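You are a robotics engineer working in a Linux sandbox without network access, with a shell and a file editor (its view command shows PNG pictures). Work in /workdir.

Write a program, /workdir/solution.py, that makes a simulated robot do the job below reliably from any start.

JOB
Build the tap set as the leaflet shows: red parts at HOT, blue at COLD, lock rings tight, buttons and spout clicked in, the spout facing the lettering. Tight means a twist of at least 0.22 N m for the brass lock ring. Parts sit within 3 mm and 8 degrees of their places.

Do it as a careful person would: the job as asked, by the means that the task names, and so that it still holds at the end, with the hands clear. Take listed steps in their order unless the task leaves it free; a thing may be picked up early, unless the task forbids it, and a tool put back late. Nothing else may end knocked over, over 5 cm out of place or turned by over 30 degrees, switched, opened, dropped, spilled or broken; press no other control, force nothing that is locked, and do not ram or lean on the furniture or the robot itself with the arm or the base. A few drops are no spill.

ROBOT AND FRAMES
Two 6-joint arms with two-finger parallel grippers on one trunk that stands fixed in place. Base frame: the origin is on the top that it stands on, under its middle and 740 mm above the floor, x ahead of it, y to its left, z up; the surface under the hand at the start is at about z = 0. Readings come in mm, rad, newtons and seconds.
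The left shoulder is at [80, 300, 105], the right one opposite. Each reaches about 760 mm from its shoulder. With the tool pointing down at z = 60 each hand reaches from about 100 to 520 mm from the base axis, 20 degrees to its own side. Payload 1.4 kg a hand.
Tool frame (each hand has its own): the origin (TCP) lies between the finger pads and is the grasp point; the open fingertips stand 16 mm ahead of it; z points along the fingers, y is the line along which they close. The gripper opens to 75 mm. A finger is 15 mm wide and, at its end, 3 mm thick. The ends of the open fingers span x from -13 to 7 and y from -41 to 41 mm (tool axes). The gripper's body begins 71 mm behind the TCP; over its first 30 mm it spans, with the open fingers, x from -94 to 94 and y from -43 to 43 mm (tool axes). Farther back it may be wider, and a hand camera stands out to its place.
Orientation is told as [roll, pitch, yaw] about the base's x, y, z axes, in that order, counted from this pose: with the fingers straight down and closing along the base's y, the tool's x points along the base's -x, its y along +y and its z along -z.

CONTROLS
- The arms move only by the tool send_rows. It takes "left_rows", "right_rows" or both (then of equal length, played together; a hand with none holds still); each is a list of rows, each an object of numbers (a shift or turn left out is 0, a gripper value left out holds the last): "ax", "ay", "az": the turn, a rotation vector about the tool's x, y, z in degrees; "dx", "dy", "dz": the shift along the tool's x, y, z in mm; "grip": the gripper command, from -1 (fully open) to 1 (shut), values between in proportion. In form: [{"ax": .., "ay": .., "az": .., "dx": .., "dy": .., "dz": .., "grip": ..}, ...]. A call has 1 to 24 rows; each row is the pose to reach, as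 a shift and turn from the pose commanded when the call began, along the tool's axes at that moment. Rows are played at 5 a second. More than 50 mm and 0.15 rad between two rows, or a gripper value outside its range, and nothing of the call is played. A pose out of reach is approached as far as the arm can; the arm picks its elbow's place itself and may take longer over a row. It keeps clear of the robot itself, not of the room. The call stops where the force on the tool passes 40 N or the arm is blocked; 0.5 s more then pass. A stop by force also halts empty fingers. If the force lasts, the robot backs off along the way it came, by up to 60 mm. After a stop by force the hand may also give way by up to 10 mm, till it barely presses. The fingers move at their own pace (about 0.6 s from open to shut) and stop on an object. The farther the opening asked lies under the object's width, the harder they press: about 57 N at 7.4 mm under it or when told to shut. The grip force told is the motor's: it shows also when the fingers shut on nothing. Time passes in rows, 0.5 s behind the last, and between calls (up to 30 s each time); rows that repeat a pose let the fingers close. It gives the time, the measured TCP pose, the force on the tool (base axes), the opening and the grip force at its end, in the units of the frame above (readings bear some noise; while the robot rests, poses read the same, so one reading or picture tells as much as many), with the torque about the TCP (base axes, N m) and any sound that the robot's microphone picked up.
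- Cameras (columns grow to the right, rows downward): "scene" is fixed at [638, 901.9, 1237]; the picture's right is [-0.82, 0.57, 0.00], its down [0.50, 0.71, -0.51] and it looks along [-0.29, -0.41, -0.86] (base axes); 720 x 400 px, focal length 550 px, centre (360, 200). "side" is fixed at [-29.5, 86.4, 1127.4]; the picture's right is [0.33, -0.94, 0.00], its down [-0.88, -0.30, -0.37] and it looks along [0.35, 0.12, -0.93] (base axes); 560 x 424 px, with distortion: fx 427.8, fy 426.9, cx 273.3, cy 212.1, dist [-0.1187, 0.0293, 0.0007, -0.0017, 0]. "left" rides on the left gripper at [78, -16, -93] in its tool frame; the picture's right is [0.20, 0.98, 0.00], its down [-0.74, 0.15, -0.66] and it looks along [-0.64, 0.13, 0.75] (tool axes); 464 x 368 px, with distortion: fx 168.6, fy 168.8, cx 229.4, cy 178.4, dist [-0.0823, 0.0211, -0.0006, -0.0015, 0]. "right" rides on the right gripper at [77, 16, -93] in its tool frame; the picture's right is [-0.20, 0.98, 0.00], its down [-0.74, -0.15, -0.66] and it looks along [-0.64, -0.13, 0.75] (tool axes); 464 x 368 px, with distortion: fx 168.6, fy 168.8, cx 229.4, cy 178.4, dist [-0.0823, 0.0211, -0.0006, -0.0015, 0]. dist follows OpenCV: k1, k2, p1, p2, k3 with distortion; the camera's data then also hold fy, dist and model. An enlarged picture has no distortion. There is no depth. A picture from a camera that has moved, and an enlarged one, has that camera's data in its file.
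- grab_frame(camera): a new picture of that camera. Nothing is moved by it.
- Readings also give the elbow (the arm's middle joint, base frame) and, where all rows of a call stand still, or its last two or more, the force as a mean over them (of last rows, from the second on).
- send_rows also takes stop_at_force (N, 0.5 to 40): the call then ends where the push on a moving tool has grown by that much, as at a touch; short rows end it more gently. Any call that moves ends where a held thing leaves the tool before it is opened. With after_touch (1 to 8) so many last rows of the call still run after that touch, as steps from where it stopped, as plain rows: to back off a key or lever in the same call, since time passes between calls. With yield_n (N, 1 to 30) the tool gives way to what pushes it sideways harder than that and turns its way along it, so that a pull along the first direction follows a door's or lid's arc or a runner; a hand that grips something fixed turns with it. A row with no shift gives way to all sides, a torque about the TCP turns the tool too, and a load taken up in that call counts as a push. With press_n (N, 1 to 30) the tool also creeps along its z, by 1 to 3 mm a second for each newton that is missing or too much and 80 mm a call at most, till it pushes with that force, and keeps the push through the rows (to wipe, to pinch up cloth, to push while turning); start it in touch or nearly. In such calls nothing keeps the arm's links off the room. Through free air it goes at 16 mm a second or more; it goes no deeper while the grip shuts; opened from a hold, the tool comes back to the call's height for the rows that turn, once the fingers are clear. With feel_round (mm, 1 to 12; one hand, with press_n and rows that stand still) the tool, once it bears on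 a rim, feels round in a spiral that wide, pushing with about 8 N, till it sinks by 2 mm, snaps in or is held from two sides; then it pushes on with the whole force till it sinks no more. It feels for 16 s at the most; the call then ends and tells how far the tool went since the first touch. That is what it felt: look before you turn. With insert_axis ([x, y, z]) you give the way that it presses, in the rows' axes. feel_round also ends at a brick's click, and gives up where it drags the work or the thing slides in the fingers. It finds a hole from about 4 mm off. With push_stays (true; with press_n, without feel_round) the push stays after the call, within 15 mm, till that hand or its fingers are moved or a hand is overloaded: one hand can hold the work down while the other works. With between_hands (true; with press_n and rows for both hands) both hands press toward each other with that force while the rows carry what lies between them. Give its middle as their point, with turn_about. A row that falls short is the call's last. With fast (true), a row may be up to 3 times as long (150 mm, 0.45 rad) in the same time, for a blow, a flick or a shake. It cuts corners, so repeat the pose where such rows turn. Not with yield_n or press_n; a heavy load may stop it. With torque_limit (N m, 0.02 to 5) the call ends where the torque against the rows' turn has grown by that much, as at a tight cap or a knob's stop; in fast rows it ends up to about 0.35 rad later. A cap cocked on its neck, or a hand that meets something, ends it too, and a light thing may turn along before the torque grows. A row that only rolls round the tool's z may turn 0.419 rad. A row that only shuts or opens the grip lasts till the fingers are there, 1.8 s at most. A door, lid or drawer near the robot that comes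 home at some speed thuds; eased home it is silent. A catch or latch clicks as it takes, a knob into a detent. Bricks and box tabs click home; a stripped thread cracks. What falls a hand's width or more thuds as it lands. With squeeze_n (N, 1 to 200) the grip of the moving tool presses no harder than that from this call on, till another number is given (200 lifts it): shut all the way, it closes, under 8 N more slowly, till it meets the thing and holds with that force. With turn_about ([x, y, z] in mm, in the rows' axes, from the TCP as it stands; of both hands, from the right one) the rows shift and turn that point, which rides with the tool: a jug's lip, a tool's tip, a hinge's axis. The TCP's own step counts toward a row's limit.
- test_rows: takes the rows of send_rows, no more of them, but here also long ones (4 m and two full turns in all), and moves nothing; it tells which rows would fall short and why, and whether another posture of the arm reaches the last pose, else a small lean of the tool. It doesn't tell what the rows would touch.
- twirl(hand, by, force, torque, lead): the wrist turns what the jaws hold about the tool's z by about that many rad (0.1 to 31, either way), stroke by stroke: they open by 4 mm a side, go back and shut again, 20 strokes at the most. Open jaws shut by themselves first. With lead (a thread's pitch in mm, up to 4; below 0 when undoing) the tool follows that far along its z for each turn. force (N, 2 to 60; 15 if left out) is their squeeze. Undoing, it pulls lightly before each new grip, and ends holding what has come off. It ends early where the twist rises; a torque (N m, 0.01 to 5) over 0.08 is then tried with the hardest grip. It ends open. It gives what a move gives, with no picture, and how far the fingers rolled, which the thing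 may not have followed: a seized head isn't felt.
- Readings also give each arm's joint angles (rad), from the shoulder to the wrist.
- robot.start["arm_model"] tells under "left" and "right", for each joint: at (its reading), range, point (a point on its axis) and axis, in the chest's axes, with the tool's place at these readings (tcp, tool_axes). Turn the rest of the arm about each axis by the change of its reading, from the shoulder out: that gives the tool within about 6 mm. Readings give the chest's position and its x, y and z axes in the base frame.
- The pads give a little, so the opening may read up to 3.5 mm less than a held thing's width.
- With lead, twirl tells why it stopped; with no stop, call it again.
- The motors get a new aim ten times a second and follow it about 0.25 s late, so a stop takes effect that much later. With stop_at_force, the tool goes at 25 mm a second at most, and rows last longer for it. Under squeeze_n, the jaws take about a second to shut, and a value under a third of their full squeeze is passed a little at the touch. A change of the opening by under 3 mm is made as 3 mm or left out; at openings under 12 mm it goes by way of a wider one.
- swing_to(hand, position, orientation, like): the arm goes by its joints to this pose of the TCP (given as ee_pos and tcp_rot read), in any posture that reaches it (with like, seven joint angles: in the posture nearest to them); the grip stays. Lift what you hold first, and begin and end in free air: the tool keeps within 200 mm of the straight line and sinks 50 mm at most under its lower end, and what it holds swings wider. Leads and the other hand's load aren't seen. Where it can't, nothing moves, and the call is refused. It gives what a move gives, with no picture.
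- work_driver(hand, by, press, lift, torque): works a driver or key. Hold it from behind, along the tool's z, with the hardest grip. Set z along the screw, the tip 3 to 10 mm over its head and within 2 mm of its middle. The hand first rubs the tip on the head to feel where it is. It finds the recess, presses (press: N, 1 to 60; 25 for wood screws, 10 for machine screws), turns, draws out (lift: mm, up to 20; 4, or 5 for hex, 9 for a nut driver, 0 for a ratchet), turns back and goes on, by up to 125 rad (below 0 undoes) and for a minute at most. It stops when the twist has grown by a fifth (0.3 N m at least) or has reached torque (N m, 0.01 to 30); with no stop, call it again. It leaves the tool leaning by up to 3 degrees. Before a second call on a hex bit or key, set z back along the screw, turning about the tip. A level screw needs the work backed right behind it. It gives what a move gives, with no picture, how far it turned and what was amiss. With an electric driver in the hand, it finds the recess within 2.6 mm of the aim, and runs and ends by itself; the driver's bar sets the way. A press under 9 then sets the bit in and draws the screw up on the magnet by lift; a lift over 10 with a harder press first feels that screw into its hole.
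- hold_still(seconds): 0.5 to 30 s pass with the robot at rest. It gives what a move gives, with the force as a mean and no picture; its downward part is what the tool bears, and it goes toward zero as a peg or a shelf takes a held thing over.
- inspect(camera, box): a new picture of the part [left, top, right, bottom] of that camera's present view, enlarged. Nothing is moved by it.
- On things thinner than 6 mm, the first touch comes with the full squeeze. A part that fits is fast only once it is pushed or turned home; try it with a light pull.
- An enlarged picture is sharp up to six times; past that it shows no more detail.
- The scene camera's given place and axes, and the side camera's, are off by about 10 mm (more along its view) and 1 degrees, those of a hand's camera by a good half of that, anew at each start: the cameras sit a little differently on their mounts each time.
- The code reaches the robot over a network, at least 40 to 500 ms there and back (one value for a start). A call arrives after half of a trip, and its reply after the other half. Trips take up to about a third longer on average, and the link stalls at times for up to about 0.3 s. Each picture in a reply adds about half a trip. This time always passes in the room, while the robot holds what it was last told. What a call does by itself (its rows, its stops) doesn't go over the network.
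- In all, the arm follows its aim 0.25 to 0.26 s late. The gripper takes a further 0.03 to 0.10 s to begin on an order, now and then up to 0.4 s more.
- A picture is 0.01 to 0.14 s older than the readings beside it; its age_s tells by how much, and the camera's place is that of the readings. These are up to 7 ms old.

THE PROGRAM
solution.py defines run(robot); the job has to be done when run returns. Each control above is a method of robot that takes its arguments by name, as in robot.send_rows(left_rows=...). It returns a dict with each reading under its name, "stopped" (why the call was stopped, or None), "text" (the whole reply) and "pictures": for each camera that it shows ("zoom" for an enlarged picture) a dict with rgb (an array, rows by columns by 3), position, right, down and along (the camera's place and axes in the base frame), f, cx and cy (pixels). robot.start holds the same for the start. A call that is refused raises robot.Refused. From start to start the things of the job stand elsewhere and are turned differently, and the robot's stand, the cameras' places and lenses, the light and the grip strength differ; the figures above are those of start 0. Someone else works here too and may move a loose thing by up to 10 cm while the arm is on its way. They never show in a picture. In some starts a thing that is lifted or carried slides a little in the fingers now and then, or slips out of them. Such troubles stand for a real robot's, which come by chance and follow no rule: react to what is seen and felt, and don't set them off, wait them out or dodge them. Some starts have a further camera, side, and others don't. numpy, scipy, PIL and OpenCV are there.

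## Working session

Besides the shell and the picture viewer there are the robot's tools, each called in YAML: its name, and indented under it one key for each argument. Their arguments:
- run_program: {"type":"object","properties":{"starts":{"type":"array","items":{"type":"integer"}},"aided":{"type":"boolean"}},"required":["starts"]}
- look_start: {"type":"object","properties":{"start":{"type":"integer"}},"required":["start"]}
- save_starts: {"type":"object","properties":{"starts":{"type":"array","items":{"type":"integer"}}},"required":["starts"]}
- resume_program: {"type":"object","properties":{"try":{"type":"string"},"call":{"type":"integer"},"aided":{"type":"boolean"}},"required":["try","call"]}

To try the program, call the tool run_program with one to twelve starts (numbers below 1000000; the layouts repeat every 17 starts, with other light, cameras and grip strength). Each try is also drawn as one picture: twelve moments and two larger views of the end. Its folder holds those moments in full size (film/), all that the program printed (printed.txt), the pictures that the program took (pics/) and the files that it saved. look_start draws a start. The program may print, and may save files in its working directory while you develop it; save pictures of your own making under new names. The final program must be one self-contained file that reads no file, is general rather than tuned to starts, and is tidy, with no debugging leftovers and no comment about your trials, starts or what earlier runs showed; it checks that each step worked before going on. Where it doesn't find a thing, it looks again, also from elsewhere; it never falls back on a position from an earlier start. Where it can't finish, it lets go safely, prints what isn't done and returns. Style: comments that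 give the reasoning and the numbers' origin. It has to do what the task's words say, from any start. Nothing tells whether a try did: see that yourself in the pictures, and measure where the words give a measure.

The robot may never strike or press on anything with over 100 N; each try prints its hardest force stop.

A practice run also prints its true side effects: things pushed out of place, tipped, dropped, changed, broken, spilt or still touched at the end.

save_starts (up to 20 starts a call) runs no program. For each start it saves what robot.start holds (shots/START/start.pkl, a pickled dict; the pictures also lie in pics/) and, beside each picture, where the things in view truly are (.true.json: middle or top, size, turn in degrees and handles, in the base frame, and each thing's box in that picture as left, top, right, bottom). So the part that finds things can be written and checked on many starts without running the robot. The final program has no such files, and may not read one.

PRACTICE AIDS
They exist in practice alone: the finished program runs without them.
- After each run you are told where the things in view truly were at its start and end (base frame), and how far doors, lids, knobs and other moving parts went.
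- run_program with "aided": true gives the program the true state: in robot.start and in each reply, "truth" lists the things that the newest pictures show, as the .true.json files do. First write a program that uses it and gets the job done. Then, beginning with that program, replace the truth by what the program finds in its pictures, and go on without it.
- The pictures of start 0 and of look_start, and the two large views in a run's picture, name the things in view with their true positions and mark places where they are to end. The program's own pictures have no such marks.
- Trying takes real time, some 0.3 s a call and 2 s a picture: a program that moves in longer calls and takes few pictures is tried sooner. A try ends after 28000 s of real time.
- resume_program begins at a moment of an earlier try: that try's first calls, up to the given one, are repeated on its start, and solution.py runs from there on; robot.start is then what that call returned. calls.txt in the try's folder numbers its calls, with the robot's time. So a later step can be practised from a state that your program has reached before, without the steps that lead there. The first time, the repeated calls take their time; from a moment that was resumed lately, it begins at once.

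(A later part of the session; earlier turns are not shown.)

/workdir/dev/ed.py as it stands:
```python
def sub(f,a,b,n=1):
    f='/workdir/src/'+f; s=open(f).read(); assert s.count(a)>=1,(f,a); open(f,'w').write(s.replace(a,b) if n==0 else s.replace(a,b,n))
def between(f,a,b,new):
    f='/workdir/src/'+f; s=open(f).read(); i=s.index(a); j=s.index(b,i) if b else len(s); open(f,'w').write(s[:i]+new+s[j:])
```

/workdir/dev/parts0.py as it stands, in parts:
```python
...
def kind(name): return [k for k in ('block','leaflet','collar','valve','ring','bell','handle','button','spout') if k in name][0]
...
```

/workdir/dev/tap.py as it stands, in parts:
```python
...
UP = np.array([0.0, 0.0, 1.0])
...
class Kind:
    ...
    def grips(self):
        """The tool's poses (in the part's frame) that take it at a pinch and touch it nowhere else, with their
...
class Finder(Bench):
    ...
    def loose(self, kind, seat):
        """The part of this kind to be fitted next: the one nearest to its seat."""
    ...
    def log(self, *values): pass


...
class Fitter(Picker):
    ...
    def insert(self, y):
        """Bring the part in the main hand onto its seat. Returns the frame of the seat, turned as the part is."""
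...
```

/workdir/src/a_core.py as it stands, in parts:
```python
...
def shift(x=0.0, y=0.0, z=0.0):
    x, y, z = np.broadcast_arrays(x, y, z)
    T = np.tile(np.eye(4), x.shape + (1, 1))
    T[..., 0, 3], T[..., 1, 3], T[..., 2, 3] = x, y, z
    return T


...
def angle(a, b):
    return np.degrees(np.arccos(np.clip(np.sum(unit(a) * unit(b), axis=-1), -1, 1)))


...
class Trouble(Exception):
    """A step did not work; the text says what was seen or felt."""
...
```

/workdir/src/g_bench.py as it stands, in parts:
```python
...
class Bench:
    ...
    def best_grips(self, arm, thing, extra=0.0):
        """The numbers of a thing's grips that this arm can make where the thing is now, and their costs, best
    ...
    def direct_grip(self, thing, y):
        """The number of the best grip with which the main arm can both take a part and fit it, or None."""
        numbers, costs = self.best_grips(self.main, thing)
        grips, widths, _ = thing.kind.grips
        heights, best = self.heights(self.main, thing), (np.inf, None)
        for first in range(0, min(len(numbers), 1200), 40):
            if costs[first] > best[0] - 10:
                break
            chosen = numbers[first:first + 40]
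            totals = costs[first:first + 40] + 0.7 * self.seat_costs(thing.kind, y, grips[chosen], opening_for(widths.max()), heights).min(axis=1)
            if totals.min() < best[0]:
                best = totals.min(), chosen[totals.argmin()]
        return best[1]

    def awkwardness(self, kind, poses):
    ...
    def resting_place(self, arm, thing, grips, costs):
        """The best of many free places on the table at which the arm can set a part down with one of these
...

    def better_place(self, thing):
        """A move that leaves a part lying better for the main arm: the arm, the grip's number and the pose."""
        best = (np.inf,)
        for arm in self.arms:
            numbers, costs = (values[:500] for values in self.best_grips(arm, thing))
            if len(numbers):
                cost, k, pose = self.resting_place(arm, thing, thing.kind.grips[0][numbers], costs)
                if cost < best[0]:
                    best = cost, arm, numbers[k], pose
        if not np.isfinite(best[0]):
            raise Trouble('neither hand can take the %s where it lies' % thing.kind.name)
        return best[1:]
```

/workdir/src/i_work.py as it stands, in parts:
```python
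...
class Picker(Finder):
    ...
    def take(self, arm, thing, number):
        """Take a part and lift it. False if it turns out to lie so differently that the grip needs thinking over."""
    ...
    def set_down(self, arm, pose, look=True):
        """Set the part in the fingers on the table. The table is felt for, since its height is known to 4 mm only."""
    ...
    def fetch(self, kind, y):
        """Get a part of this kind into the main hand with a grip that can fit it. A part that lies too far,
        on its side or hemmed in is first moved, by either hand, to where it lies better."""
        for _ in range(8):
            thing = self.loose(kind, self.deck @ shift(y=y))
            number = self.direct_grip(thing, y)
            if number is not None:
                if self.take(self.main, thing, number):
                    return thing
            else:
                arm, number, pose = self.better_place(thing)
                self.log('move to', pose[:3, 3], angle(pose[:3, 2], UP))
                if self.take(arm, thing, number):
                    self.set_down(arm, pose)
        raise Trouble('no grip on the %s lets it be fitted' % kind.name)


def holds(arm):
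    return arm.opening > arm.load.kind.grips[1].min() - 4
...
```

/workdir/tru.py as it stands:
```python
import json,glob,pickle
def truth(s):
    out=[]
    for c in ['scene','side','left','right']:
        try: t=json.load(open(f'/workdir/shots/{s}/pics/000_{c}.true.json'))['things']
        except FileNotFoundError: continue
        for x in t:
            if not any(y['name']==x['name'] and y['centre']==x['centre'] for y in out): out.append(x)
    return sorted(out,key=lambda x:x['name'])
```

```bash
cd /workdir; cat src/c_fit.py src/d_colour.py src/f_search.py; cat dev/build.py dev/ed.py; cat runs/029_start0/log.txt | tail -5
```

```text
# ----------------------------------------------------------------------------------------------
# Fitting a shape to the edges in pictures
# ----------------------------------------------------------------------------------------------

def slopes(view):
    """The picture's change along its columns and rows, in lightness and two colour channels."""
    if not hasattr(view, 'slopes'):
        lab = cv2.cvtColor(view.rgb.astype(np.float32) / 255, cv2.COLOR_RGB2Lab)
        lab = cv2.GaussianBlur(lab, (0, 0), 0.9)
        view.slopes = [cv2.Sobel(lab, cv2.CV_32F, dx, 1 - dx, ksize=3) / 8 for dx in (1, 0)]
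        view.grain = np.median(norm(view.slopes[0][::3, ::3], axis=-1))
    return view.slopes


def sample(image, pixels):
    flat = pixels.reshape(-1, 1, 2).astype(np.float32)
    parts = [cv2.remap(image, flat[k:k + 30000], None, cv2.INTER_LINEAR) for k in range(0, len(flat), 30000)]
    return np.concatenate(parts).reshape(pixels.shape[:-1] + image.shape[2:])


def look_up(view, image, pixels, *layer):
    column, row = np.moveaxis(np.clip(np.round(pixels), 0, view.size - 1).astype(int), -1, 0)
    return image[(*layer, row, column)]


def contrast(view, pixels, normals):
    """From 0 to 1: how clearly an edge with this normal runs through these pixels (None: through each)."""
    gx, gy = (g if pixels is None else sample(g, pixels) for g in slopes(view))
    nx, ny = normals[..., :1], normals[..., 1:]
    across, along = (np.sqrt(np.einsum('...i,...i', g, g)) for g in (gx * nx + gy * ny, gy * nx - gx * ny))
    clear = np.maximum(across - along - 1.5 * view.grain, 0)
    return clear / (clear + 2.0), across      # 2 Lab units a pixel: a weak but plain edge


def in_sight(view, points, others):
    """Which points lie in the picture and behind none of the others, given as (shape, pose)."""
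    seen = view.inside(view.project(points))
    for shape, pose in others:
        back = inv(pose)
        seen[seen] = ~shape.hides(carry(back, view.eye), carry(back, points[seen]))
    return seen


def edge_normals(view, points, tangents):
    pixels = view.project(points)
    t = unit(view.project(points + 0.1 * tangents) - pixels)
    return pixels, np.stack([-t[..., 1], t[..., 0]], axis=-1)


class Marks:
    """A shape's edges as one view should show them, and the picture's edges near each of them."""

    def __init__(self, shape, pose, view, reach, others=()):
        self.view = view
        spacing = max(2.5 / view.scale(carry(pose, shape.middle)), shape.radius / 45)
        numbers, along = shape.edges(carry(inv(pose), view.eye), spacing)
        seen = in_sight(view, carry(pose, shape.marks(numbers, along)[0]), others)
        self.numbers, self.along, self.spacing = numbers[seen], along[seen], spacing
        self.points, tangents = shape.marks(self.numbers, self.along)
        world = carry(pose, self.points)
        self.pixels, self.normals = edge_normals(view, world, tangents @ pose[:3, :3].T)
        self.scale = view.focal[0] / ((world - view.eye) @ view.pose[:3, 2])      # pixels a millimetre
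        self.spread = np.hypot(reach * self.scale, 0.6)[:, None]
        self.offsets = self.strength = np.zeros((0, 1))
        if seen.any():
            span = min(3 * self.spread.max(), 40.0)
            steps = np.arange(-span, span, 0.7)
            clear, slope = contrast(view, self.pixels[:, None] + steps[:, None] * self.normals[:, None], self.normals[:, None])
            a, b, c = slope[:, :-2], slope[:, 1:-1], slope[:, 2:]
            self.offsets = steps[1:-1] + 0.7 * np.clip((a - c) / np.minimum(2 * (a - 2 * b + c), -1e-6), -0.5, 0.5)
            self.strength = np.where((b > a) & (b >= c), clear[:, 1:-1], 0)

    def moves(self, pose, points=None):
        """How far each mark crosses its edge, in pixels, when the shape takes this pose."""
        world = carry(pose, self.points if points is None else points)
        return np.sum((self.view.project(world) - self.pixels) * self.normals, axis=-1)

    def match(self, moves):
        """For each mark the mean offset of the edges near it, and from 0 to 1 how sure that match is."""
        weights = self.strength * np.exp(-0.5 * ((self.offsets - moves[:, None]) / self.spread) ** 2)
        total = weights.sum(axis=1)
        return (weights * self.offsets).sum(axis=1) / (total + 1e-9), total / (total + 0.15)

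    @property
    def weights(self):
        # Marks within some 3 mm share their errors: 0.1 mm of the shape and 0.4 pixels of the picture.
        return min(self.spacing / 3, 1) / ((0.1 * self.scale) ** 2 + 0.4 ** 2)


class Fit:
    """The pose in which a shape's edges lie on those of the pictures, near a guess.

    slack gives the guess's errors (3 mm and 3 degrees along the shape's own axes, or a 6 x 6 matrix of
    their inverse covariance); reaches the distances in mm over which edges are matched, pass by pass.
    """

    def __init__(self, shape, guess, views, slack, reaches=(1.5, 0.8, 0.4, 0.2), others=(), past_hand=True):
        prior = np.diag(1 / np.square(slack)) if np.ndim(slack) == 1 else slack
        nudges = np.array([step(v) for v in 0.05 * np.eye(6)])
        self.pose = guess
        for reach in reaches:
            self.marks = [Marks(shape, self.pose, view, reach, [*others, *view.own() * past_hand]) for view in views]
            jacobians = [m.moves(self.pose @ nudges).T / 0.05 for m in self.marks]
            x, back = np.zeros(6), gap(self.pose, guess)
            for _ in range(6):
                self.information, pull, hits = np.zeros((6, 6)), prior @ back, []
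                for m, J in zip(self.marks, jacobians):
                    offsets, sure = m.match(J @ x)
                    weighted = J.T * sure * m.weights
                    self.information += weighted @ J
                    pull += weighted @ offsets
                    hits.append(sure)
                x = np.linalg.solve(self.information + prior, pull)
            self.pose = self.pose @ step(x)
        hits = np.concatenate(hits)
        self.count, self.quality = len(hits), hits.sum() / (len(hits) + 5)
        self.errors = np.sqrt(np.diag(inv(self.information + prior)))


def edge_scores(shape, pose, offsets, view, tolerance, others=()):
    """For each shift of the pose (mm, base axes): the mean contrast within a tolerance (mm) of its edges."""
    scale = view.scale(carry(pose, shape.middle))
    points, tangents = shape.marks(*shape.edges(carry(inv(pose), view.eye), max(3 / scale, shape.radius / 20)))
    seen = in_sight(view, carry(pose, points), others)
    points = carry(pose, points[seen])
    normals = edge_normals(view, points, tangents[seen] @ pose[:3, :3].T)[1]
    sectors = np.round(heading(normals) / 22.5).astype(int) % 8
    pixels = view.project(points + offsets[:, None])
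    values = look_up(view, edge_maps(view, int(min(tolerance * scale, 12))), pixels, sectors) * view.inside(pixels)
    return values.sum(axis=1) / (len(points) + 5)


def best_fit(shape, guesses, offsets, view, slack, tolerance=0.8, others=(), tries=2):
    """The best of the fits that begin where the guesses, shifted by the offsets, meet the most edges."""
    found = []
    for guess in guesses:
        scores = edge_scores(shape, guess, offsets, view, tolerance, [*others, *view.own()])
        found.append((scores.max(), shift(*offsets[scores.argmax()]) @ guess))
    reaches = tolerance * np.array([1.6, 1.0, 0.6])
    starts = sorted(found, key=lambda pair: -pair[0])[:tries]
    return max((Fit(shape, pose, [view], slack, (*reaches, 0.3, 0.2), others) for _, pose in starts), key=lambda fit: fit.quality)


def edge_maps(view, radius):
    """For eight directions of an edge, the best contrast within this many pixels."""
    maps = view.__dict__.setdefault('edge_maps', {})
    if 0 not in maps:
        normals = turn('z', np.arange(8) * 22.5)[:, :2, 0].astype(np.float32)
        maps[0] = np.array([contrast(view, None, normal)[0] for normal in normals])
    if radius not in maps:
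        disc = cv2.getStructuringElement(cv2.MORPH_ELLIPSE, (2 * radius + 1,) * 2)
        maps[radius] = np.array([cv2.dilate(m, disc) for m in maps[0]])
    return maps[radius]


def grid(*spans):
    """All combinations of the values from -extent to extent, for each (extent, spacing)."""
    return np.array(list(itertools.product(*(np.arange(-(e // s), e // s + 1) * s for e, s in spans))), float)
# ----------------------------------------------------------------------------------------------
# Colours
# ----------------------------------------------------------------------------------------------

def tones(view):
    """Warmth (red against blue), greenness and lightness of each pixel. As logarithms, shade has no
    effect on the first two."""
    if not hasattr(view, 'tones'):
        r, g, b = np.moveaxis(np.log(cv2.GaussianBlur(view.rgb.astype(np.float32), (0, 0), 0.8) + 8), -1, 0)
        view.tones = np.stack([r - b, g - (r + b) / 2, (r + g + b) / 3], axis=-1)
    return view.tones


def coloured(view, material):
    """The pixels that may show this material. Warmth and greenness are about 1.0 and -0.4 for red, -0.8
    and -0.1 for blue, 0.8 and 0.2 for brass, 0.4 and 0.14 for gold, and near 0 for the table and chrome."""
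    warm, green, _ = np.moveaxis(tones(view), -1, 0)
    if material == RED:
        return (warm > 0.35) & (green < -0.14)
    if material == BLUE:
        return warm < -0.45
    if material in (BRASS, GOLD):
        return (warm > 0.22) & (green > 0.12 * warm)
    return (warm > 0.3) & (np.abs(green) < 0.15) if material == WOOD else np.abs(warm) < 0.35


def appearance(view, shape, pose, others):
    """How much of a shape's near side is in sight, and the share of the right colour on that one of its
    materials which has the least."""
    points, faces = shape.scatter(900)
    eye, materials = carry(inv(pose), view.eye), shape.materials[faces]
    near = (np.sum(unit(eye - points) * shape.normals[faces], axis=1) > 0.3) & ~shape.hides(eye, points)
    points = carry(pose, points)
    seen = near & in_sight(view, points, others)
    pixels = view.project(points)
    picks = [(m, seen & (materials == m)) for m in set(materials)]
    shares = [look_up(view, coloured(view, m), pixels[pick]).mean() for m, pick in picks if pick.sum() > 4]
    return seen.sum() / near.sum(), min(shares, default=0.0)


def blobs(view, mask, z):
    """The patches of a mask: their middles (base frame) if they lie at height z, and their widths in mm."""
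    count, labels, stats, middles = cv2.connectedComponentsWithStats(mask.astype(np.uint8))
    keep = (stats[:, cv2.CC_STAT_AREA] >= 6) & (np.arange(count) > 0)
    if not keep.any():
        return np.zeros((0, 3)), np.zeros(0)
    places = view.at_height(middles[keep], z)
    depth = (places - view.eye) @ view.pose[:3, 2]
    # Toward the picture's rim a pixel covers less of a thing than at its centre.
    areas = stats[keep, cv2.CC_STAT_AREA] * (depth / view.focal[0]) ** 2 * depth / norm(places - view.eye, axis=1)
    return places, np.sqrt(areas * 4 / np.pi)
# ----------------------------------------------------------------------------------------------
# Telling things in pictures
# ----------------------------------------------------------------------------------------------

GOOD_FIT = 0.42      # the share of a shape's edges that a right fit finds is 0.5 to 0.8, a wrong one under 0.35
RANDOM = np.random.default_rng(0)


def climb(score, poses, about, spread):
    """The best poses, best first, that random steps lead to from these. The steps turn about a point of the
    shape and shrink from the given spread; score(poses, size) is told their size, from 1 down."""
    scores = score(poses, 1.0)
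    for kept, size in ((400, 1.0), (300, 0.8), (150, 0.6), (80, 0.45), (40, 0.3), (20, 0.2), (10, 0.12)):
        steps = RANDOM.normal(size=(kept, 6000 // kept, 6)) * spread * size
        steps[:, 0] = 0
        tried = poses[np.argsort(-scores)[:kept], None] @ shift(*about) @ step(steps) @ shift(*-np.array(about))
        scores = score(tried.reshape(-1, 4, 4), size).reshape(kept, -1)
        poses, scores = tried[np.arange(kept), scores.argmax(axis=1)], scores.max(axis=1)
    return poses[np.argsort(-scores)]


def deck_guesses(view):
    """Poses of the deck for any three brass patches that stand evenly in a row."""
    places, widths = blobs(view, coloured(view, BRASS) & (tones(view)[..., 0] > 0.6), DECK_HEIGHT + 7)
    places = places[(widths > 16) & (widths < 42) & (norm(places - view.eye, axis=1) < 600)]
    for (a, b), c, half in itertools.product(itertools.combinations(places, 2), places, (90, 270)):
        if abs(norm(a - b) - 2 * SEAT_PITCH) < 40 and norm(c - (a + b) / 2) < 12:
            yield shift(*((a + b + c) / 3 - 7 * UP)) @ turn('z', heading(b - a) + half)


def lettering(view, deck):
    """Above 0 if the lettering in front of the outer seats is red toward the deck's +y and blue toward its -y."""
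    marks, total = grid((8, 1), (12, 1), (0, 1)) + [-44, 0, 0], 0
    for side in (1, -1):
        pixels = view.project(carry(deck @ shift(y=side * SEAT_PITCH), marks))
        red, blue = (np.sum(look_up(view, coloured(view, colour), pixels) * view.inside(pixels)) for colour in (RED, BLUE))
        total += side * (red - blue)
    return total


def find_leaflet(covers, deck):
    """The leaflet stands behind the deck and is much lighter than the table: its pose and that contrast,
    from pairs of points just inside and outside its foot and the lower parts of its sides."""
    x, slope = np.linspace(-195, 195, 14), np.array([0, 0.575, 0.818])
    pairs = [((u, -96.5, 0) + 9 * slope, (u, -106, 0)) for u in x]
    pairs += [((side * 201, -96.5, 0) + up * slope, (side * 219, -96.5, 0) + up * slope) for side in (-1, 1) for up in (15, 30, 45, 60, 75, 90)]

    def score(poses, size):
        points, total = carry(poses, np.reshape(pairs, (-1, 3))), 0
        for cover in covers:
            pixels = cover.view.project(points)
            light, seen = look_up(cover.view, tones(cover.view)[..., 2], pixels), cover.shows(points, pixels)
            total += np.mean(np.clip(light[:, ::2] - light[:, 1::2], -0.3, 0.3) * seen[:, ::2] * seen[:, 1::2], axis=1)
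        return total / len(covers)

    x, y, yaw = RANDOM.uniform([140, -450, -130], [480, 450, -50], (30000, 3)).T
    best = climb(score, shift(deck[0, 3] + x, deck[1, 3] + y) @ turn('z', yaw), (0, -96.5, 0), [25, 5, 0, 0, 0, 2.5])[0]
    return best, score(best[None], 0)[0]


TUBE = np.concatenate([shift(z=[5, 14, 34, 47, 60, 73]), along_spout(np.arange(5, 145, 19)), along_spout(SPOUT_ARC) @ shift(z=[4, 10])])
TUBE_RADII = np.r_[8.9, 8.9, [10.5] * 12, 12, 12]


def spouts_on(view, ray, count=50000):
    """Poses of the spout with some part of its tube on this ray, lying flat or leaning on something."""
    yaws, rolls = RANDOM.uniform(0, 360, (2, count))
    rolls = np.where(np.arange(count) % 3, rolls, rolls // 180 * 180 + RANDOM.normal(0, 8, count))
    poses = turn('z', yaws) @ turn('x', RANDOM.normal(90, 14, count)) @ turn('z', rolls)
    points = carry(poses, TUBE[:, :3, 3])
    anchors = points[np.arange(count), RANDOM.integers(len(TUBE), size=count)]
    heights = anchors[:, 2] - points[..., 2].min(axis=1) + 9 + RANDOM.exponential(4, count)
    return shift(*(view.on_ray(ray, heights) - anchors).T) @ poses


def spouts_in(holder, count=3000):
    """Poses of the spout standing in one of the block's three holes."""
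    holes = shift(y=RANDOM.choice([-68, 0, 68], count), z=HOLE_FLOOR) @ turn('z', RANDOM.uniform(0, 360, count))
    return holder @ holes @ step(RANDOM.normal(size=(count, 6)) * [3, 3, 1, 2, 2, 0])


def find_spout(cover, heights, poses, spread=1.0):
    """The best poses of the spout near these, and the score of the first: edges along both sides of its
    tube, gold at both its ends, and none of it inside the table or another thing."""
    view = cover.view
    gold = coloured(view, GOLD).astype(np.float32)

    def score(poses, size):
        points = carry(poses, TUBE[:, :3, 3])
        scale = view.scale(np.median(points[:, 8], axis=0))
        sight = unit(points - view.eye)
        aside = np.cross(TUBE[:, :3, 2] @ np.swapaxes(poses[:, :3, :3], 1, 2), sight)
        one, other = (view.project(points + side * TUBE_RADII[:, None] * unit(aside)) for side in (1, -1))
        sectors, middles = np.round(heading(one - other) / 22.5).astype(int) % 8, (one + other) / 2
        maps, seen = edge_maps(view, int(min(3.5 * size * scale + 0.5, 12))), cover.shows(points, middles)
        a, b = look_up(view, maps, one, sectors), look_up(view, maps, other, sectors)
        colour = np.where(seen, look_up(view, cv2.GaussianBlur(gold, (0, 0), (2 + 3 * size) * scale), middles), 0.25)
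        # Seen end-on, or with one leg behind the other, several places on the tube would claim the same pixels.
        edges = np.mean(np.where(seen, (a + b + np.minimum(a, b)) / 3, 0.15) * norm(aside, axis=-1), axis=1)
        apart = np.clip(np.abs(np.sum(poses[:, :3, 1] * sight[:, 8], axis=1)) / 0.3, 0.5, 1)
        floors = heights.at(points, 0) * (np.arange(len(TUBE)) > 1)      # the spigot may stand in a hole
        free = points[..., 2] - floors - TUBE_RADII
        misplaced = 0.08 * np.clip(-free - 5, 0, 15).mean(axis=1) + 0.01 * np.maximum(free.min(axis=1) - 8, 0)
        return apart * (edges + 0.3 * colour[:, [0, 1, -2, -1]].mean(axis=1)) - 0.1 * colour[:, 3:-3].mean(axis=1) - misplaced

    poses = climb(score, poses, SPOUT.shape.middle, spread * np.array([4, 6, 4, 6, 4, 6]))
    return poses, score(poses[:1], 0.12)[0]


def refit_spout(cover, heights, guess, others):
    """The best fit of the spout within some 10 mm and 10 degrees of a guess."""
    about = shift(*SPOUT.shape.middle)
    poses = find_spout(cover, heights, guess @ about @ step(RANDOM.normal(size=(8000, 6)) * 5) @ inv(about), 0.6)[0]
    return max((Fit(SPOUT.shape, pose, [cover.view], [4] * 6, (2, 1.2, 0.7, 0.4), others) for pose in poses[:3]), key=lambda fit: fit.quality)


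def find_resting(kind, rest, view, ray, level, others, span=21.0):
    """The best fit of a thing that rests in this way on a surface, with its middle near this ray."""
    place = view.on_ray(ray, level + carry(rest, kind.shape.middle)[2])
    period = kind.period if abs(rest[2, 2]) > 0.99 else 360
    guesses = shift(*place[:2], level) @ turn('z', np.arange(0, period or 1, 6 if kind is BLOCK else 10)) @ rest
    stride = span / 14
    tilt = 1.0 if rest[2, 2] > 0.99 else 4.0
    return best_fit(kind.shape, guesses, grid((span, stride), (span, stride), (0, 1)), view, [3, 3, 3, tilt, tilt, 5], 0.8 * stride, others)
import glob
open('/workdir/dev/tap.py','w').write('\n\n'.join(open(f).read() for f in sorted(glob.glob('/workdir/src/*.py'))))
def sub(f,a,b,n=1):
    f='/workdir/src/'+f; s=open(f).read(); assert s.count(a)>=1,(f,a); open(f,'w').write(s.replace(a,b) if n==0 else s.replace(a,b,n))
def between(f,a,b,new):
    f='/workdir/src/'+f; s=open(f).read(); i=s.index(a); j=s.index(b,i) if b else len(s); open(f,'w').write(s[:i]+new+s[j:])
```

```bash
cd /workdir; cat dev/feas.py; cat > /tmp/e.py <<'E'
import sys; sys.path.insert(0,'/workdir/dev')
from ed import *
sub('g_bench.py','''        """The number of the best grip with which the main arm can both take a part and fit it, or None."""''','''        """The cost and the number of the best grip with which the main arm can both take a part and fit it."""''')
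sub('g_bench.py','''                best = totals.min(), chosen[totals.argmin()]
        return best[1]
''','''                best = totals.min(), chosen[totals.argmin()]
        return best
''')
between('g_bench.py','    def better_place','', '''    def better_place(self, thing):
        """A move that leaves a part lying better for the main arm: the cost of its grip, the arm, the grip's
        number and the part's new pose."""
        best, move = np.inf, (np.inf, None, None, None)
        for arm in self.arms:
            numbers, costs = (values[:500] for values in self.best_grips(arm, thing))
            if len(numbers):
                total, k, pose = self.resting_place(arm, thing, thing.kind.grips[0][numbers], costs)
                if total < best:
                    best, move = total, (costs[k], arm, numbers[k], pose)
        return move
''')
between('i_work.py','        for _ in range(8):\n            thing = self.loose','        raise Trouble(\'no grip on','''        for _ in range(8):
            thing = self.loose(kind, self.deck @ shift(y=y))
            cost, number = self.direct_grip(thing, y)
            # An easy grip costs some 40. A move has its own risks, so it has to save a good deal.
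            detour, arm, other_number, pose = self.better_place(thing) if cost > 90 else (np.inf,) * 4
            self.log('costs', cost, detour)
            if detour + 60 < cost:
                self.log('move to', pose[:3, 3], angle(pose[:3, 2], UP))
                if self.take(arm, thing, other_number):
                    self.set_down(arm, pose)
            elif number is None:
                raise Trouble('neither hand can take the %s where it lies' % kind.name)
            elif self.take(self.main, thing, number):
                return thing
''')
E
python3 /tmp/e.py; python3 dev/build.py; python3 -c "
import sys; sys.path.insert(0,'dev'); import tap"
```

```text
import sys,pickle,glob,time; sys.path.insert(0,'/workdir/dev'); sys.path.insert(0,'/workdir')
from ld import *
from tru import truth
N={'red valve':RED_VALVE,'blue valve':BLUE_VALVE,'silver bell cover':BELL,'gold cross handle':HANDLE,'gold spout collar':COLLAR,'brass lock ring':RING,'red button':RED_BUTTON,'blue button':BLUE_BUTTON,'silver spout':SPOUT,'valve block':BLOCK,'tap set leaflet':LEAFLET}
class R:
    def __init__(s,n): s.start=pickle.load(open(f'/workdir/shots/{n}/start.pkl','rb'))
if __name__=='__main__': Arm.allows=lambda *a:True
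def layout(n,noise=0,seed=0):
    fs=[f for f in sorted(glob.glob('/workdir/runs/*/found.pkl')) if int(f.split('start')[-1].split('/')[0])%17==n]
    if not fs: return None
    deck,F=pickle.load(open(fs[-1],'rb'))[:2]
    j=Fitter(R(n)); j.deck=shift(round(deck[0,3]/50+.2)*50-10.5,round(deck[1,3]/100)*100,DECK_HEIGHT) if 0 else deck; j.main=j.arms[int(deck[1,3]<0)]
    r=np.random.default_rng(seed)
    for t in truth(n):
        k=N[t['name']]
        if k in (SPOUT,LEAFLET,BLOCK):
            p=[p for m,p in F if m==k.name]
            if not p: print('no',k.name); continue
            p=p[0]; p=shift(*(t['centre']-carry(p,k.shape.middle))*[1,1,k is SPOUT])@p if k is not LEAFLET else p
        else: p=shift(*t['centre'][:2])@turn('z',t['yaw'])
        j.things.append(Thing(k,shift(*r.normal(size=2)*noise)@p))
    return j
def gc(j,a,t,g):
    n,c=j.best_grips(a,t); return c[n==g][0]
STEPS=[(RED_VALVE,100),(BLUE_VALVE,-100)]+[(k,y) for k in (RING,BELL,HANDLE) for y in (100,-100)]+[(RED_BUTTON,100),(BLUE_BUTTON,-100),(COLLAR,0),(SPOUT,0)]
if __name__=='__main__':
  for n in map(int,sys.argv[2:]):
    j=layout(n%17,float(sys.argv[1]),n)
    if j is None: continue
    out=[]; t0=time.time()
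    for k,y in STEPS:
        c=[t for t in j.things if t.kind is k and not t.fitted]
        if not c: continue
        t=min(c,key=lambda t:norm(t.middle-(j.deck@shift(y=y))[:3,3])); txt=k.name[:8]+':'
        for it in range(4):
            g=j.direct_grip(t,y)
            if g is not None: txt+=' %.0f(%.0f)'%(gc(j,j.main,t,g),angle((t.pose@k.grips[0][g])[:3,2],-UP)); break
            try: arm,g,p=j.better_place(t)
            except Trouble: txt+=' STUCK%s'%t.middle.round(); break
            txt+=' %s%.0f>'%('m' if arm is j.main else 'h',gc(j,arm,t,g)); t.pose=p
        t.pose,t.fitted=j.deck@shift(y=y,z=k.home if k is not RING else 4.5),True; out.append(txt)
    print(n,j.deck[:2,3].round(),'|'.join(out),'%.0fs'%(time.time()-t0),flush=True)
```

run_program:
  starts: [0,1,3,4,6,8,11,15]
  aided: true

```text
start 0: the program ran to its end; ended at 1171 s after 1645 calls; force stops 0; side effects: none; picture: runs/030_start0/film.png
truly, at the start (base frame, mm): red valve middle [408.0, 296.0, 38.0], turned -75.0 degrees; silver bell cover middle [196.0, 299.0, 19.0], turned 8.0 degrees; gold cross handle middle [221.0, -167.0, 11.0], turned -112.0 degrees; blue valve middle [121.0, 463.0, 38.0], turned 43.0 degrees; silver bell cover middle [314.0, -90.0, 19.0], turned 147.0 degrees; gold cross handle middle [223.0, -69.0, 11.0], turned -10.0 degrees; gold spout collar middle [613.0, 480.0, 7.0], turned 3.0 degrees; brass lock ring middle [361.0, 613.0, 8.0], turned 37.0 degrees; red button middle [118.0, 378.0, 6.0], turned 78.0 degrees; brass lock ring middle [233.0, 543.0, 8.0], turned -80.0 degrees; blue button middle [121.0, 122.0, 6.0], turned -175.0 degrees; silver spout middle [406.0, 413.0, 14.0], turned 96.0 degrees; valve block middle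 [294.0, 455.0, 13.0], turned -90.0 degrees; tap set leaflet middle [560.0, 102.0, 133.0], turned -88.0 degrees
truly, at the end (base frame, mm): red valve middle [289.0, 300.0, 86.0], turned -90.0 degrees; silver bell cover middle [289.0, 300.0, 75.0], turned 159.0 degrees; gold cross handle middle [289.0, 100.0, 105.0], turned 0.0 degrees; blue valve middle [289.0, 100.0, 86.0], turned -1.0 degrees; silver bell cover middle [290.0, 100.0, 75.0], turned 132.0 degrees; gold cross handle middle [290.0, 300.0, 105.0], turned 91.0 degrees; gold spout collar middle [613.0, 480.0, 7.0], turned 3.0 degrees; brass lock ring middle [289.0, 100.0, 69.0], turned -71.0 degrees; red button middle [118.0, 378.0, 6.0], turned 78.0 degrees; brass lock ring middle [289.0, 300.0, 69.0], turned -165.0 degrees; blue button middle [121.0, 122.0, 6.0], turned -175.0 degrees; silver spout middle [406.0, 413.0, 14.0], turned 96.0 degrees; tap set leaflet middle [560.0, 102.0, 133.0], turned -88.0 degrees; valve block middle [294.0, 455.0, 13.0], turned -90.0 degrees
lock ring: the left arm stopped: stopped in row 6 (left hand): the held thing left the tool; the commanded pose is now the measured one
bell cover: the fingers shut to 52 mm on the bell cover
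red button: neither hand can take the red button where it lies
red button: neither hand can take the red button where it lies
red button: neither hand can take the red button where it lies
red button: neither hand can take the red button where it lies
red button: neither hand can take the red button where it lies
red button: neither hand can take the red button where it lies
red button: neither hand can take the red button where it lies
red button: neither hand can take the red button where it lies
CRASH

start 1: the program ran to its end; ended at 2420 s after 1396 calls; force stops 0; side effects: none; picture: runs/030_start1/film.png
truly, at the start (base frame, mm): red valve middle [265.0, -119.0, 38.0], turned 97.0 degrees; silver bell cover middle [320.0, -497.0, 19.0], turned -30.0 degrees; gold cross handle middle [148.0, -547.0, 11.0], turned -168.0 degrees; blue valve middle [149.0, -157.0, 38.0], turned 38.0 degrees; silver bell cover middle [231.0, -293.0, 19.0], turned -81.0 degrees; gold cross handle middle [492.0, -636.0, 11.0], turned 34.0 degrees; gold spout collar middle [514.0, 209.0, 7.0], turned 43.0 degrees; brass lock ring middle [249.0, 191.0, 8.0], turned -28.0 degrees; red button middle [267.0, -191.0, 6.0], turned 16.0 degrees; brass lock ring middle [377.0, 182.0, 8.0], turned 83.0 degrees; blue button middle [194.0, -221.0, 6.0], turned 89.0 degrees; silver spout middle [497.0, 65.0, 14.0], turned 90.0 degrees; tap set leaflet middle [618.0, -321.0, 133.0], turned -93.0 degrees; valve block middle [344.0, 55.0, 13.0], turned -90.0 degrees
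truly, at the end (base frame, mm): red valve middle [339.0, -100.0, 86.0], turned 179.0 degrees; silver bell cover middle [340.0, -300.0, 75.0], turned 0.0 degrees; gold cross handle middle [339.0, -100.0, 105.0], turned -90.0 degrees; blue valve middle [339.0, -300.0, 86.0], turned -3.0 degrees; silver bell cover middle [339.0, -100.0, 75.0], turned -141.0 degrees; gold cross handle middle [339.0, -300.0, 105.0], turned 90.0 degrees; gold spout collar middle [339.0, -199.0, 63.0], turned -123.0 degrees; red button middle [339.0, -100.0, 122.0], turned 45.0 degrees; brass lock ring middle [339.0, -100.0, 69.0], turned 55.0 degrees; blue button middle [339.0, -300.0, 122.0], turned 29.0 degrees; silver spout middle [305.0, -177.0, 115.0], turned -123.0 degrees; valve block middle [344.0, 55.0, 13.0], turned -90.0 degrees
collar: the collar is not where it was
collar: the fingers shut to 0 mm on the collar
collar: the fingers met something on their way to the collar
collar: the collar sits too badly in the fingers to be fitted
spout: the spout is not seen in the fingers
spout: no click is heard
spout: no loose spout is found
spout: no loose spout is found
spout: no loose spout is found
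spout: no loose spout is found
spout: no loose spout is found
spout: no loose spout is found
CRASH

start 3: the program ran to its end; ended at 1191 s after 812 calls; force stops 0; side effects: tap spout is still touched; picture: runs/030_start3/film.png
truly, at the start (base frame, mm): red valve middle [406.0, 212.0, 38.0], turned 127.0 degrees; silver bell cover middle [292.0, 0.0, 19.0], turned -34.0 degrees; gold cross handle middle [409.0, -98.0, 11.0], turned -110.0 degrees; blue valve middle [148.0, 221.0, 38.0], turned 67.0 degrees; silver bell cover middle [422.0, 98.0, 19.0], turned 153.0 degrees; gold cross handle middle [232.0, -191.0, 11.0], turned -39.0 degrees; gold spout collar middle [118.0, 492.0, 7.0], turned 169.0 degrees; brass lock ring middle [230.0, 620.0, 8.0], turned -41.0 degrees; red button middle [209.0, 435.0, 6.0], turned 31.0 degrees; brass lock ring middle [361.0, 636.0, 8.0], turned -96.0 degrees; blue button middle [183.0, 266.0, 6.0], turned 34.0 degrees; silver spout middle [362.0, 413.0, 44.0], turned 69.0 degrees; tap set leaflet middle [627.0, 214.0, 133.0], turned -102.0 degrees; valve block middle [344.0, 508.0, 13.0], turned -89.0 degrees
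truly, at the end (base frame, mm): red valve middle [339.0, 350.0, 86.0], turned 93.0 degrees; silver bell cover middle [338.0, 350.0, 75.0], turned 28.0 degrees; gold cross handle middle [339.0, 350.0, 105.0], turned -90.0 degrees; blue valve middle [338.0, 150.0, 86.0], turned 179.0 degrees; silver bell cover middle [338.0, 150.0, 75.0], turned 112.0 degrees; gold cross handle middle [338.0, 150.0, 105.0], turned 89.0 degrees; gold spout collar middle [338.0, 250.0, 63.0], turned 91.0 degrees; brass lock ring middle [339.0, 150.0, 69.0], turned -155.0 degrees; red button middle [339.0, 350.0, 122.0], turned 37.0 degrees; brass lock ring middle [339.0, 350.0, 69.0], turned -157.0 degrees; blue button middle [338.0, 150.0, 122.0], turned -57.0 degrees; silver spout middle [357.0, 416.0, 98.0], turned 72.0 degrees; valve block middle [344.0, 508.0, 13.0], turned -89.0 degrees; tap set leaflet middle [627.0, 214.0, 133.0], turned -102.0 degrees
blue valve: the left arm cannot get there
bell cover: the bell cover is not seen in the fingers
cross handle: the seat is not seen clearly
blue button: the left arm cannot get there
spout: the spout is not seen in the fingers
CRASH

start 4: the program ran to its end; ended at 2838 s after 2297 calls; force stops 0; side effects: none; picture: runs/030_start4/film.png
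truly, at the start (base frame, mm): red valve middle [378.0, 172.0, 38.0], turned -134.0 degrees; silver bell cover middle [155.0, -507.0, 19.0], turned 120.0 degrees; gold cross handle middle [506.0, -594.0, 11.0], turned 55.0 degrees; blue valve middle [252.0, -388.0, 38.0], turned 50.0 degrees; silver bell cover middle [315.0, -556.0, 19.0], turned 134.0 degrees; gold cross handle middle [311.0, -679.0, 11.0], turned -101.0 degrees; gold spout collar middle [177.0, 60.0, 7.0], turned -168.0 degrees; brass lock ring middle [189.0, 136.0, 8.0], turned -95.0 degrees; red button middle [145.0, -206.0, 6.0], turned -70.0 degrees; brass lock ring middle [354.0, 55.0, 8.0], turned -17.0 degrees; blue button middle [253.0, -213.0, 6.0], turned -129.0 degrees; silver spout middle [476.0, 8.0, 14.0], turned 50.0 degrees; tap set leaflet middle [629.0, -317.0, 133.0], turned -89.0 degrees; valve block middle [353.0, -33.0, 13.0], turned -86.0 degrees
truly, at the end (base frame, mm): red valve middle [339.0, -200.0, 86.0], turned -180.0 degrees; silver bell cover middle [338.0, -401.0, 75.0], turned -163.0 degrees; gold cross handle middle [339.0, -200.0, 105.0], turned 97.0 degrees; blue valve middle [339.0, -400.0, 86.0], turned 88.0 degrees; silver bell cover middle [339.0, -200.0, 75.0], turned 174.0 degrees; gold cross handle middle [339.0, -400.0, 105.0], turned -90.0 degrees; gold spout collar middle [339.0, -300.0, 63.0], turned 12.0 degrees; brass lock ring middle [339.0, -400.0, 69.0], turned 145.0 degrees; red button middle [339.0, -200.0, 122.0], turned -53.0 degrees; brass lock ring middle [339.0, -200.0, 69.0], turned -66.0 degrees; blue button middle [339.0, -400.0, 122.0], turned -150.0 degrees; silver spout middle [152.0, -36.0, 14.0], turned -106.0 degrees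; valve block middle [352.0, -33.0, 13.0], turned -86.0 degrees
red valve: the red valve does not sit at its place
lock ring: the fingers met something on their way to the lock ring
collar: the collar sits too badly in the fingers to be fitted
collar: the collar sits too badly in the fingers to be fitted
spout: no grip on the spout lets it be fitted
spout: the spout is not seen in the fingers
spout: the spout is not seen in the fingers
spout: no grip on the spout lets it be fitted
spout: no grip on the spout lets it be fitted
spout: the spout is not seen in the fingers
spout: the spout is not seen in the fingers
spout: no grip on the spout lets it be fitted
CRASH

start 6: the program ran to its end; ended at 1369 s after 909 calls; force stops 0; side effects: none; picture: runs/030_start6/film.png
truly, at the start (base frame, mm): red valve middle [109.0, -68.0, 38.0], turned -40.0 degrees; silver bell cover middle [412.0, -630.0, 19.0], turned 42.0 degrees; gold cross handle middle [342.0, -512.0, 11.0], turned -37.0 degrees; blue valve middle [178.0, -29.0, 38.0], turned 107.0 degrees; silver bell cover middle [490.0, -541.0, 19.0], turned 80.0 degrees; gold cross handle middle [128.0, -589.0, 11.0], turned -85.0 degrees; gold spout collar middle [507.0, 77.0, 7.0], turned -29.0 degrees; brass lock ring middle [157.0, 136.0, 8.0], turned -8.0 degrees; red button middle [206.0, -140.0, 6.0], turned 107.0 degrees; brass lock ring middle [263.0, 219.0, 8.0], turned -64.0 degrees; blue button middle [214.0, -263.0, 6.0], turned -107.0 degrees; silver spout middle [422.0, 5.0, 14.0], turned -15.0 degrees; tap set leaflet middle [637.0, -239.0, 133.0], turned -100.0 degrees; valve block middle [344.0, 55.0, 13.0], turned -90.0 degrees
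truly, at the end (base frame, mm): red valve middle [339.0, -100.0, 86.0], turned -91.0 degrees; silver bell cover middle [340.0, -301.0, 75.0], turned -16.0 degrees; gold cross handle middle [339.0, -100.0, 105.0], turned 90.0 degrees; blue valve middle [339.0, -301.0, 86.0], turned -1.0 degrees; silver bell cover middle [338.0, -100.0, 75.0], turned 151.0 degrees; gold cross handle middle [339.0, -301.0, 105.0], turned 0.0 degrees; gold spout collar middle [339.0, -201.0, 63.0], turned -51.0 degrees; red button middle [339.0, -100.0, 122.0], turned 157.0 degrees; brass lock ring middle [339.0, -300.0, 69.0], turned 148.0 degrees; blue button middle [339.0, -301.0, 122.0], turned -163.0 degrees; silver spout middle [302.0, -200.0, 116.0], turned -89.0 degrees; valve block middle [344.0, 55.0, 13.0], turned -90.0 degrees
cross handle: the cross handle sits too badly in the fingers to be fitted
cross handle: the cross handle sits too badly in the fingers to be fitted
cross handle: the cross handle sits too badly in the fingers to be fitted
cross handle: the cross handle sits too badly in the fingers to be fitted
cross handle: the cross handle sits too badly in the fingers to be fitted
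cross handle: the cross handle sits too badly in the fingers to be fitted
spout: the spout is not seen on its seat
spout: the spout is not seen on its seat
DONE

start 8: the program ran to its end; ended at 2271 s after 1245 calls; force stops 0; side effects: none; picture: runs/030_start8/film.png
truly, at the start (base frame, mm): red valve middle [480.0, 92.0, 38.0], turned 8.0 degrees; silver bell cover middle [220.0, -351.0, 19.0], turned 75.0 degrees; gold cross handle middle [225.0, -554.0, 11.0], turned 165.0 degrees; blue valve middle [425.0, -91.0, 38.0], turned 101.0 degrees; silver bell cover middle [440.0, -278.0, 19.0], turned -43.0 degrees; gold cross handle middle [405.0, -434.0, 11.0], turned -162.0 degrees; gold spout collar middle [225.0, 198.0, 7.0], turned 60.0 degrees; brass lock ring middle [380.0, 267.0, 8.0], turned -126.0 degrees; brass lock ring middle [477.0, 243.0, 8.0], turned -65.0 degrees; silver spout middle [602.0, 89.0, 14.0], turned -125.0 degrees; tap set leaflet middle [630.0, -243.0, 133.0], turned -101.0 degrees; valve block middle [344.0, 55.0, 13.0], turned -90.0 degrees
truly, at the end (base frame, mm): silver bell cover middle [339.0, -300.0, 75.0], turned 56.0 degrees; gold cross handle middle [339.0, -301.0, 105.0], turned 180.0 degrees; silver bell cover middle [339.0, -100.0, 75.0], turned -26.0 degrees; gold cross handle middle [340.0, -101.0, 105.0], turned -90.0 degrees; gold spout collar middle [340.0, -200.0, 63.0], turned -48.0 degrees; brass lock ring middle [339.0, -100.0, 69.0], turned 99.0 degrees; red button middle [339.0, -100.0, 122.0], turned 43.0 degrees; brass lock ring middle [339.0, -300.0, 69.0], turned 150.0 degrees; blue button middle [339.0, -300.0, 122.0], turned -126.0 degrees; silver spout middle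 [307.0, -226.0, 115.0], turned -50.0 degrees; tap set leaflet middle [630.0, -243.0, 133.0], turned -101.0 degrees; valve block middle [344.0, 55.0, 13.0], turned -90.0 degrees
spout: the spout is not seen in the fingers
spout: the spout is not seen on its seat
spout: no loose spout is found
spout: the right arm stopped: stopped in row 19 (right hand): the arm was blocked (hand on something outside); the commanded pose is now the measured one
spout: no loose spout is found
spout: no loose spout is found
spout: no loose spout is found
spout: no loose spout is found
CRASH

start 11: the program ran to its end; ended at 1305 s after 890 calls; force stops 0; side effects: tap spout is still touched; picture: runs/030_start11/film.png
truly, at the start (base frame, mm): red valve middle [133.0, -234.0, 38.0], turned -38.0 degrees; silver bell cover middle [183.0, -586.0, 19.0], turned -167.0 degrees; gold cross handle middle [502.0, -705.0, 11.0], turned 87.0 degrees; blue valve middle [191.0, -16.0, 38.0], turned -179.0 degrees; silver bell cover middle [522.0, -559.0, 19.0], turned 139.0 degrees; gold cross handle middle [135.0, -414.0, 11.0], turned 25.0 degrees; gold spout collar middle [205.0, 70.0, 7.0], turned -13.0 degrees; brass lock ring middle [111.0, 47.0, 8.0], turned 85.0 degrees; red button middle [175.0, -174.0, 6.0], turned 10.0 degrees; brass lock ring middle [356.0, 40.0, 8.0], turned 118.0 degrees; blue button middle [268.0, -322.0, 6.0], turned -102.0 degrees; silver spout middle [441.0, -70.0, 27.0], turned 10.0 degrees; tap set leaflet middle [623.0, -239.0, 133.0], turned -90.0 degrees; valve block middle [356.0, -66.0, 13.0], turned -95.0 degrees
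truly, at the end (base frame, mm): red valve middle [339.0, -200.0, 86.0], turned -91.0 degrees; silver bell cover middle [340.0, -400.0, 75.0], turned -122.0 degrees; gold cross handle middle [339.0, -400.0, 105.0], turned 89.0 degrees; blue valve middle [339.0, -400.0, 86.0], turned 89.0 degrees; silver bell cover middle [340.0, -199.0, 75.0], turned -174.0 degrees; gold cross handle middle [339.0, -200.0, 105.0], turned 0.0 degrees; gold spout collar middle [339.0, -301.0, 63.0], turned -79.0 degrees; brass lock ring middle [339.0, -400.0, 69.0], turned -34.0 degrees; red button middle [339.0, -200.0, 122.0], turned -17.0 degrees; brass lock ring middle [339.0, -200.0, 69.0], turned 48.0 degrees; blue button middle [339.0, -400.0, 122.0], turned 145.0 degrees; silver spout middle [439.0, -67.0, 70.0], turned 17.0 degrees; valve block middle [356.0, -66.0, 13.0], turned -95.0 degrees; tap set leaflet middle [623.0, -239.0, 133.0], turned -90.0 degrees
cross handle: the right arm cannot get there
blue button: the blue button sits too badly in the fingers to be fitted
spout: the spout is not seen in the fingers
CRASH

start 15: the program ran to its end; ended at 1103 s after 1272 calls; force stops 0; side effects: tap block was pushed out of place; picture: runs/030_start15/film.png
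truly, at the start (base frame, mm): red valve middle [218.0, 205.0, 38.0], turned 20.0 degrees; silver bell cover middle [217.0, -433.0, 19.0], turned 169.0 degrees; gold cross handle middle [87.0, -626.0, 11.0], turned -61.0 degrees; blue valve middle [9.0, -122.0, 38.0], turned 21.0 degrees; silver bell cover middle [244.0, -559.0, 19.0], turned 166.0 degrees; gold cross handle middle [322.0, -260.0, 11.0], turned -133.0 degrees; gold spout collar middle [378.0, 91.0, 7.0], turned 115.0 degrees; brass lock ring middle [-19.0, 207.0, 8.0], turned 46.0 degrees; red button middle [122.0, -127.0, 6.0], turned 16.0 degrees; brass lock ring middle [162.0, 180.0, 8.0], turned 62.0 degrees; blue button middle [159.0, -238.0, 6.0], turned 140.0 degrees; silver spout middle [262.0, -9.0, 72.0], turned -2.0 degrees; tap set leaflet middle [518.0, -198.0, 133.0], turned -95.0 degrees; valve block middle [199.0, 33.0, 13.0], turned -92.0 degrees
truly, at the end (base frame, mm): red valve middle [239.0, -100.0, 86.0], turned -1.0 degrees; silver bell cover middle [217.0, -433.0, 19.0], turned 169.0 degrees; gold cross handle middle [87.0, -626.0, 11.0], turned -61.0 degrees; blue valve middle [239.0, -300.0, 86.0], turned -91.0 degrees; silver bell cover middle [244.0, -559.0, 19.0], turned 166.0 degrees; gold cross handle middle [322.0, -260.0, 11.0], turned -133.0 degrees; gold spout collar middle [378.0, 91.0, 7.0], turned 115.0 degrees; brass lock ring middle [-19.0, 207.0, 8.0], turned 46.0 degrees; red button middle [122.0, -127.0, 6.0], turned 16.0 degrees; brass lock ring middle [239.0, -100.0, 69.0], turned 148.0 degrees; blue button middle [159.0, -238.0, 6.0], turned 140.0 degrees; silver spout middle [162.0, 158.0, 71.0], turned -79.0 degrees; valve block middle [136.0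, 166.0, 13.0], turned -89.0 degrees
blue valve: the blue valve does not sit at its place
lock ring: the left arm cannot get there
lock ring: the right arm cannot get there
lock ring: neither hand can take the lock ring where it lies
lock ring: neither hand can take the lock ring where it lies
lock ring: neither hand can take the lock ring where it lies
lock ring: neither hand can take the lock ring where it lies
lock ring: neither hand can take the lock ring where it lies
lock ring: neither hand can take the lock ring where it lies
lock ring: neither hand can take the lock ring where it lies
CRASH
```

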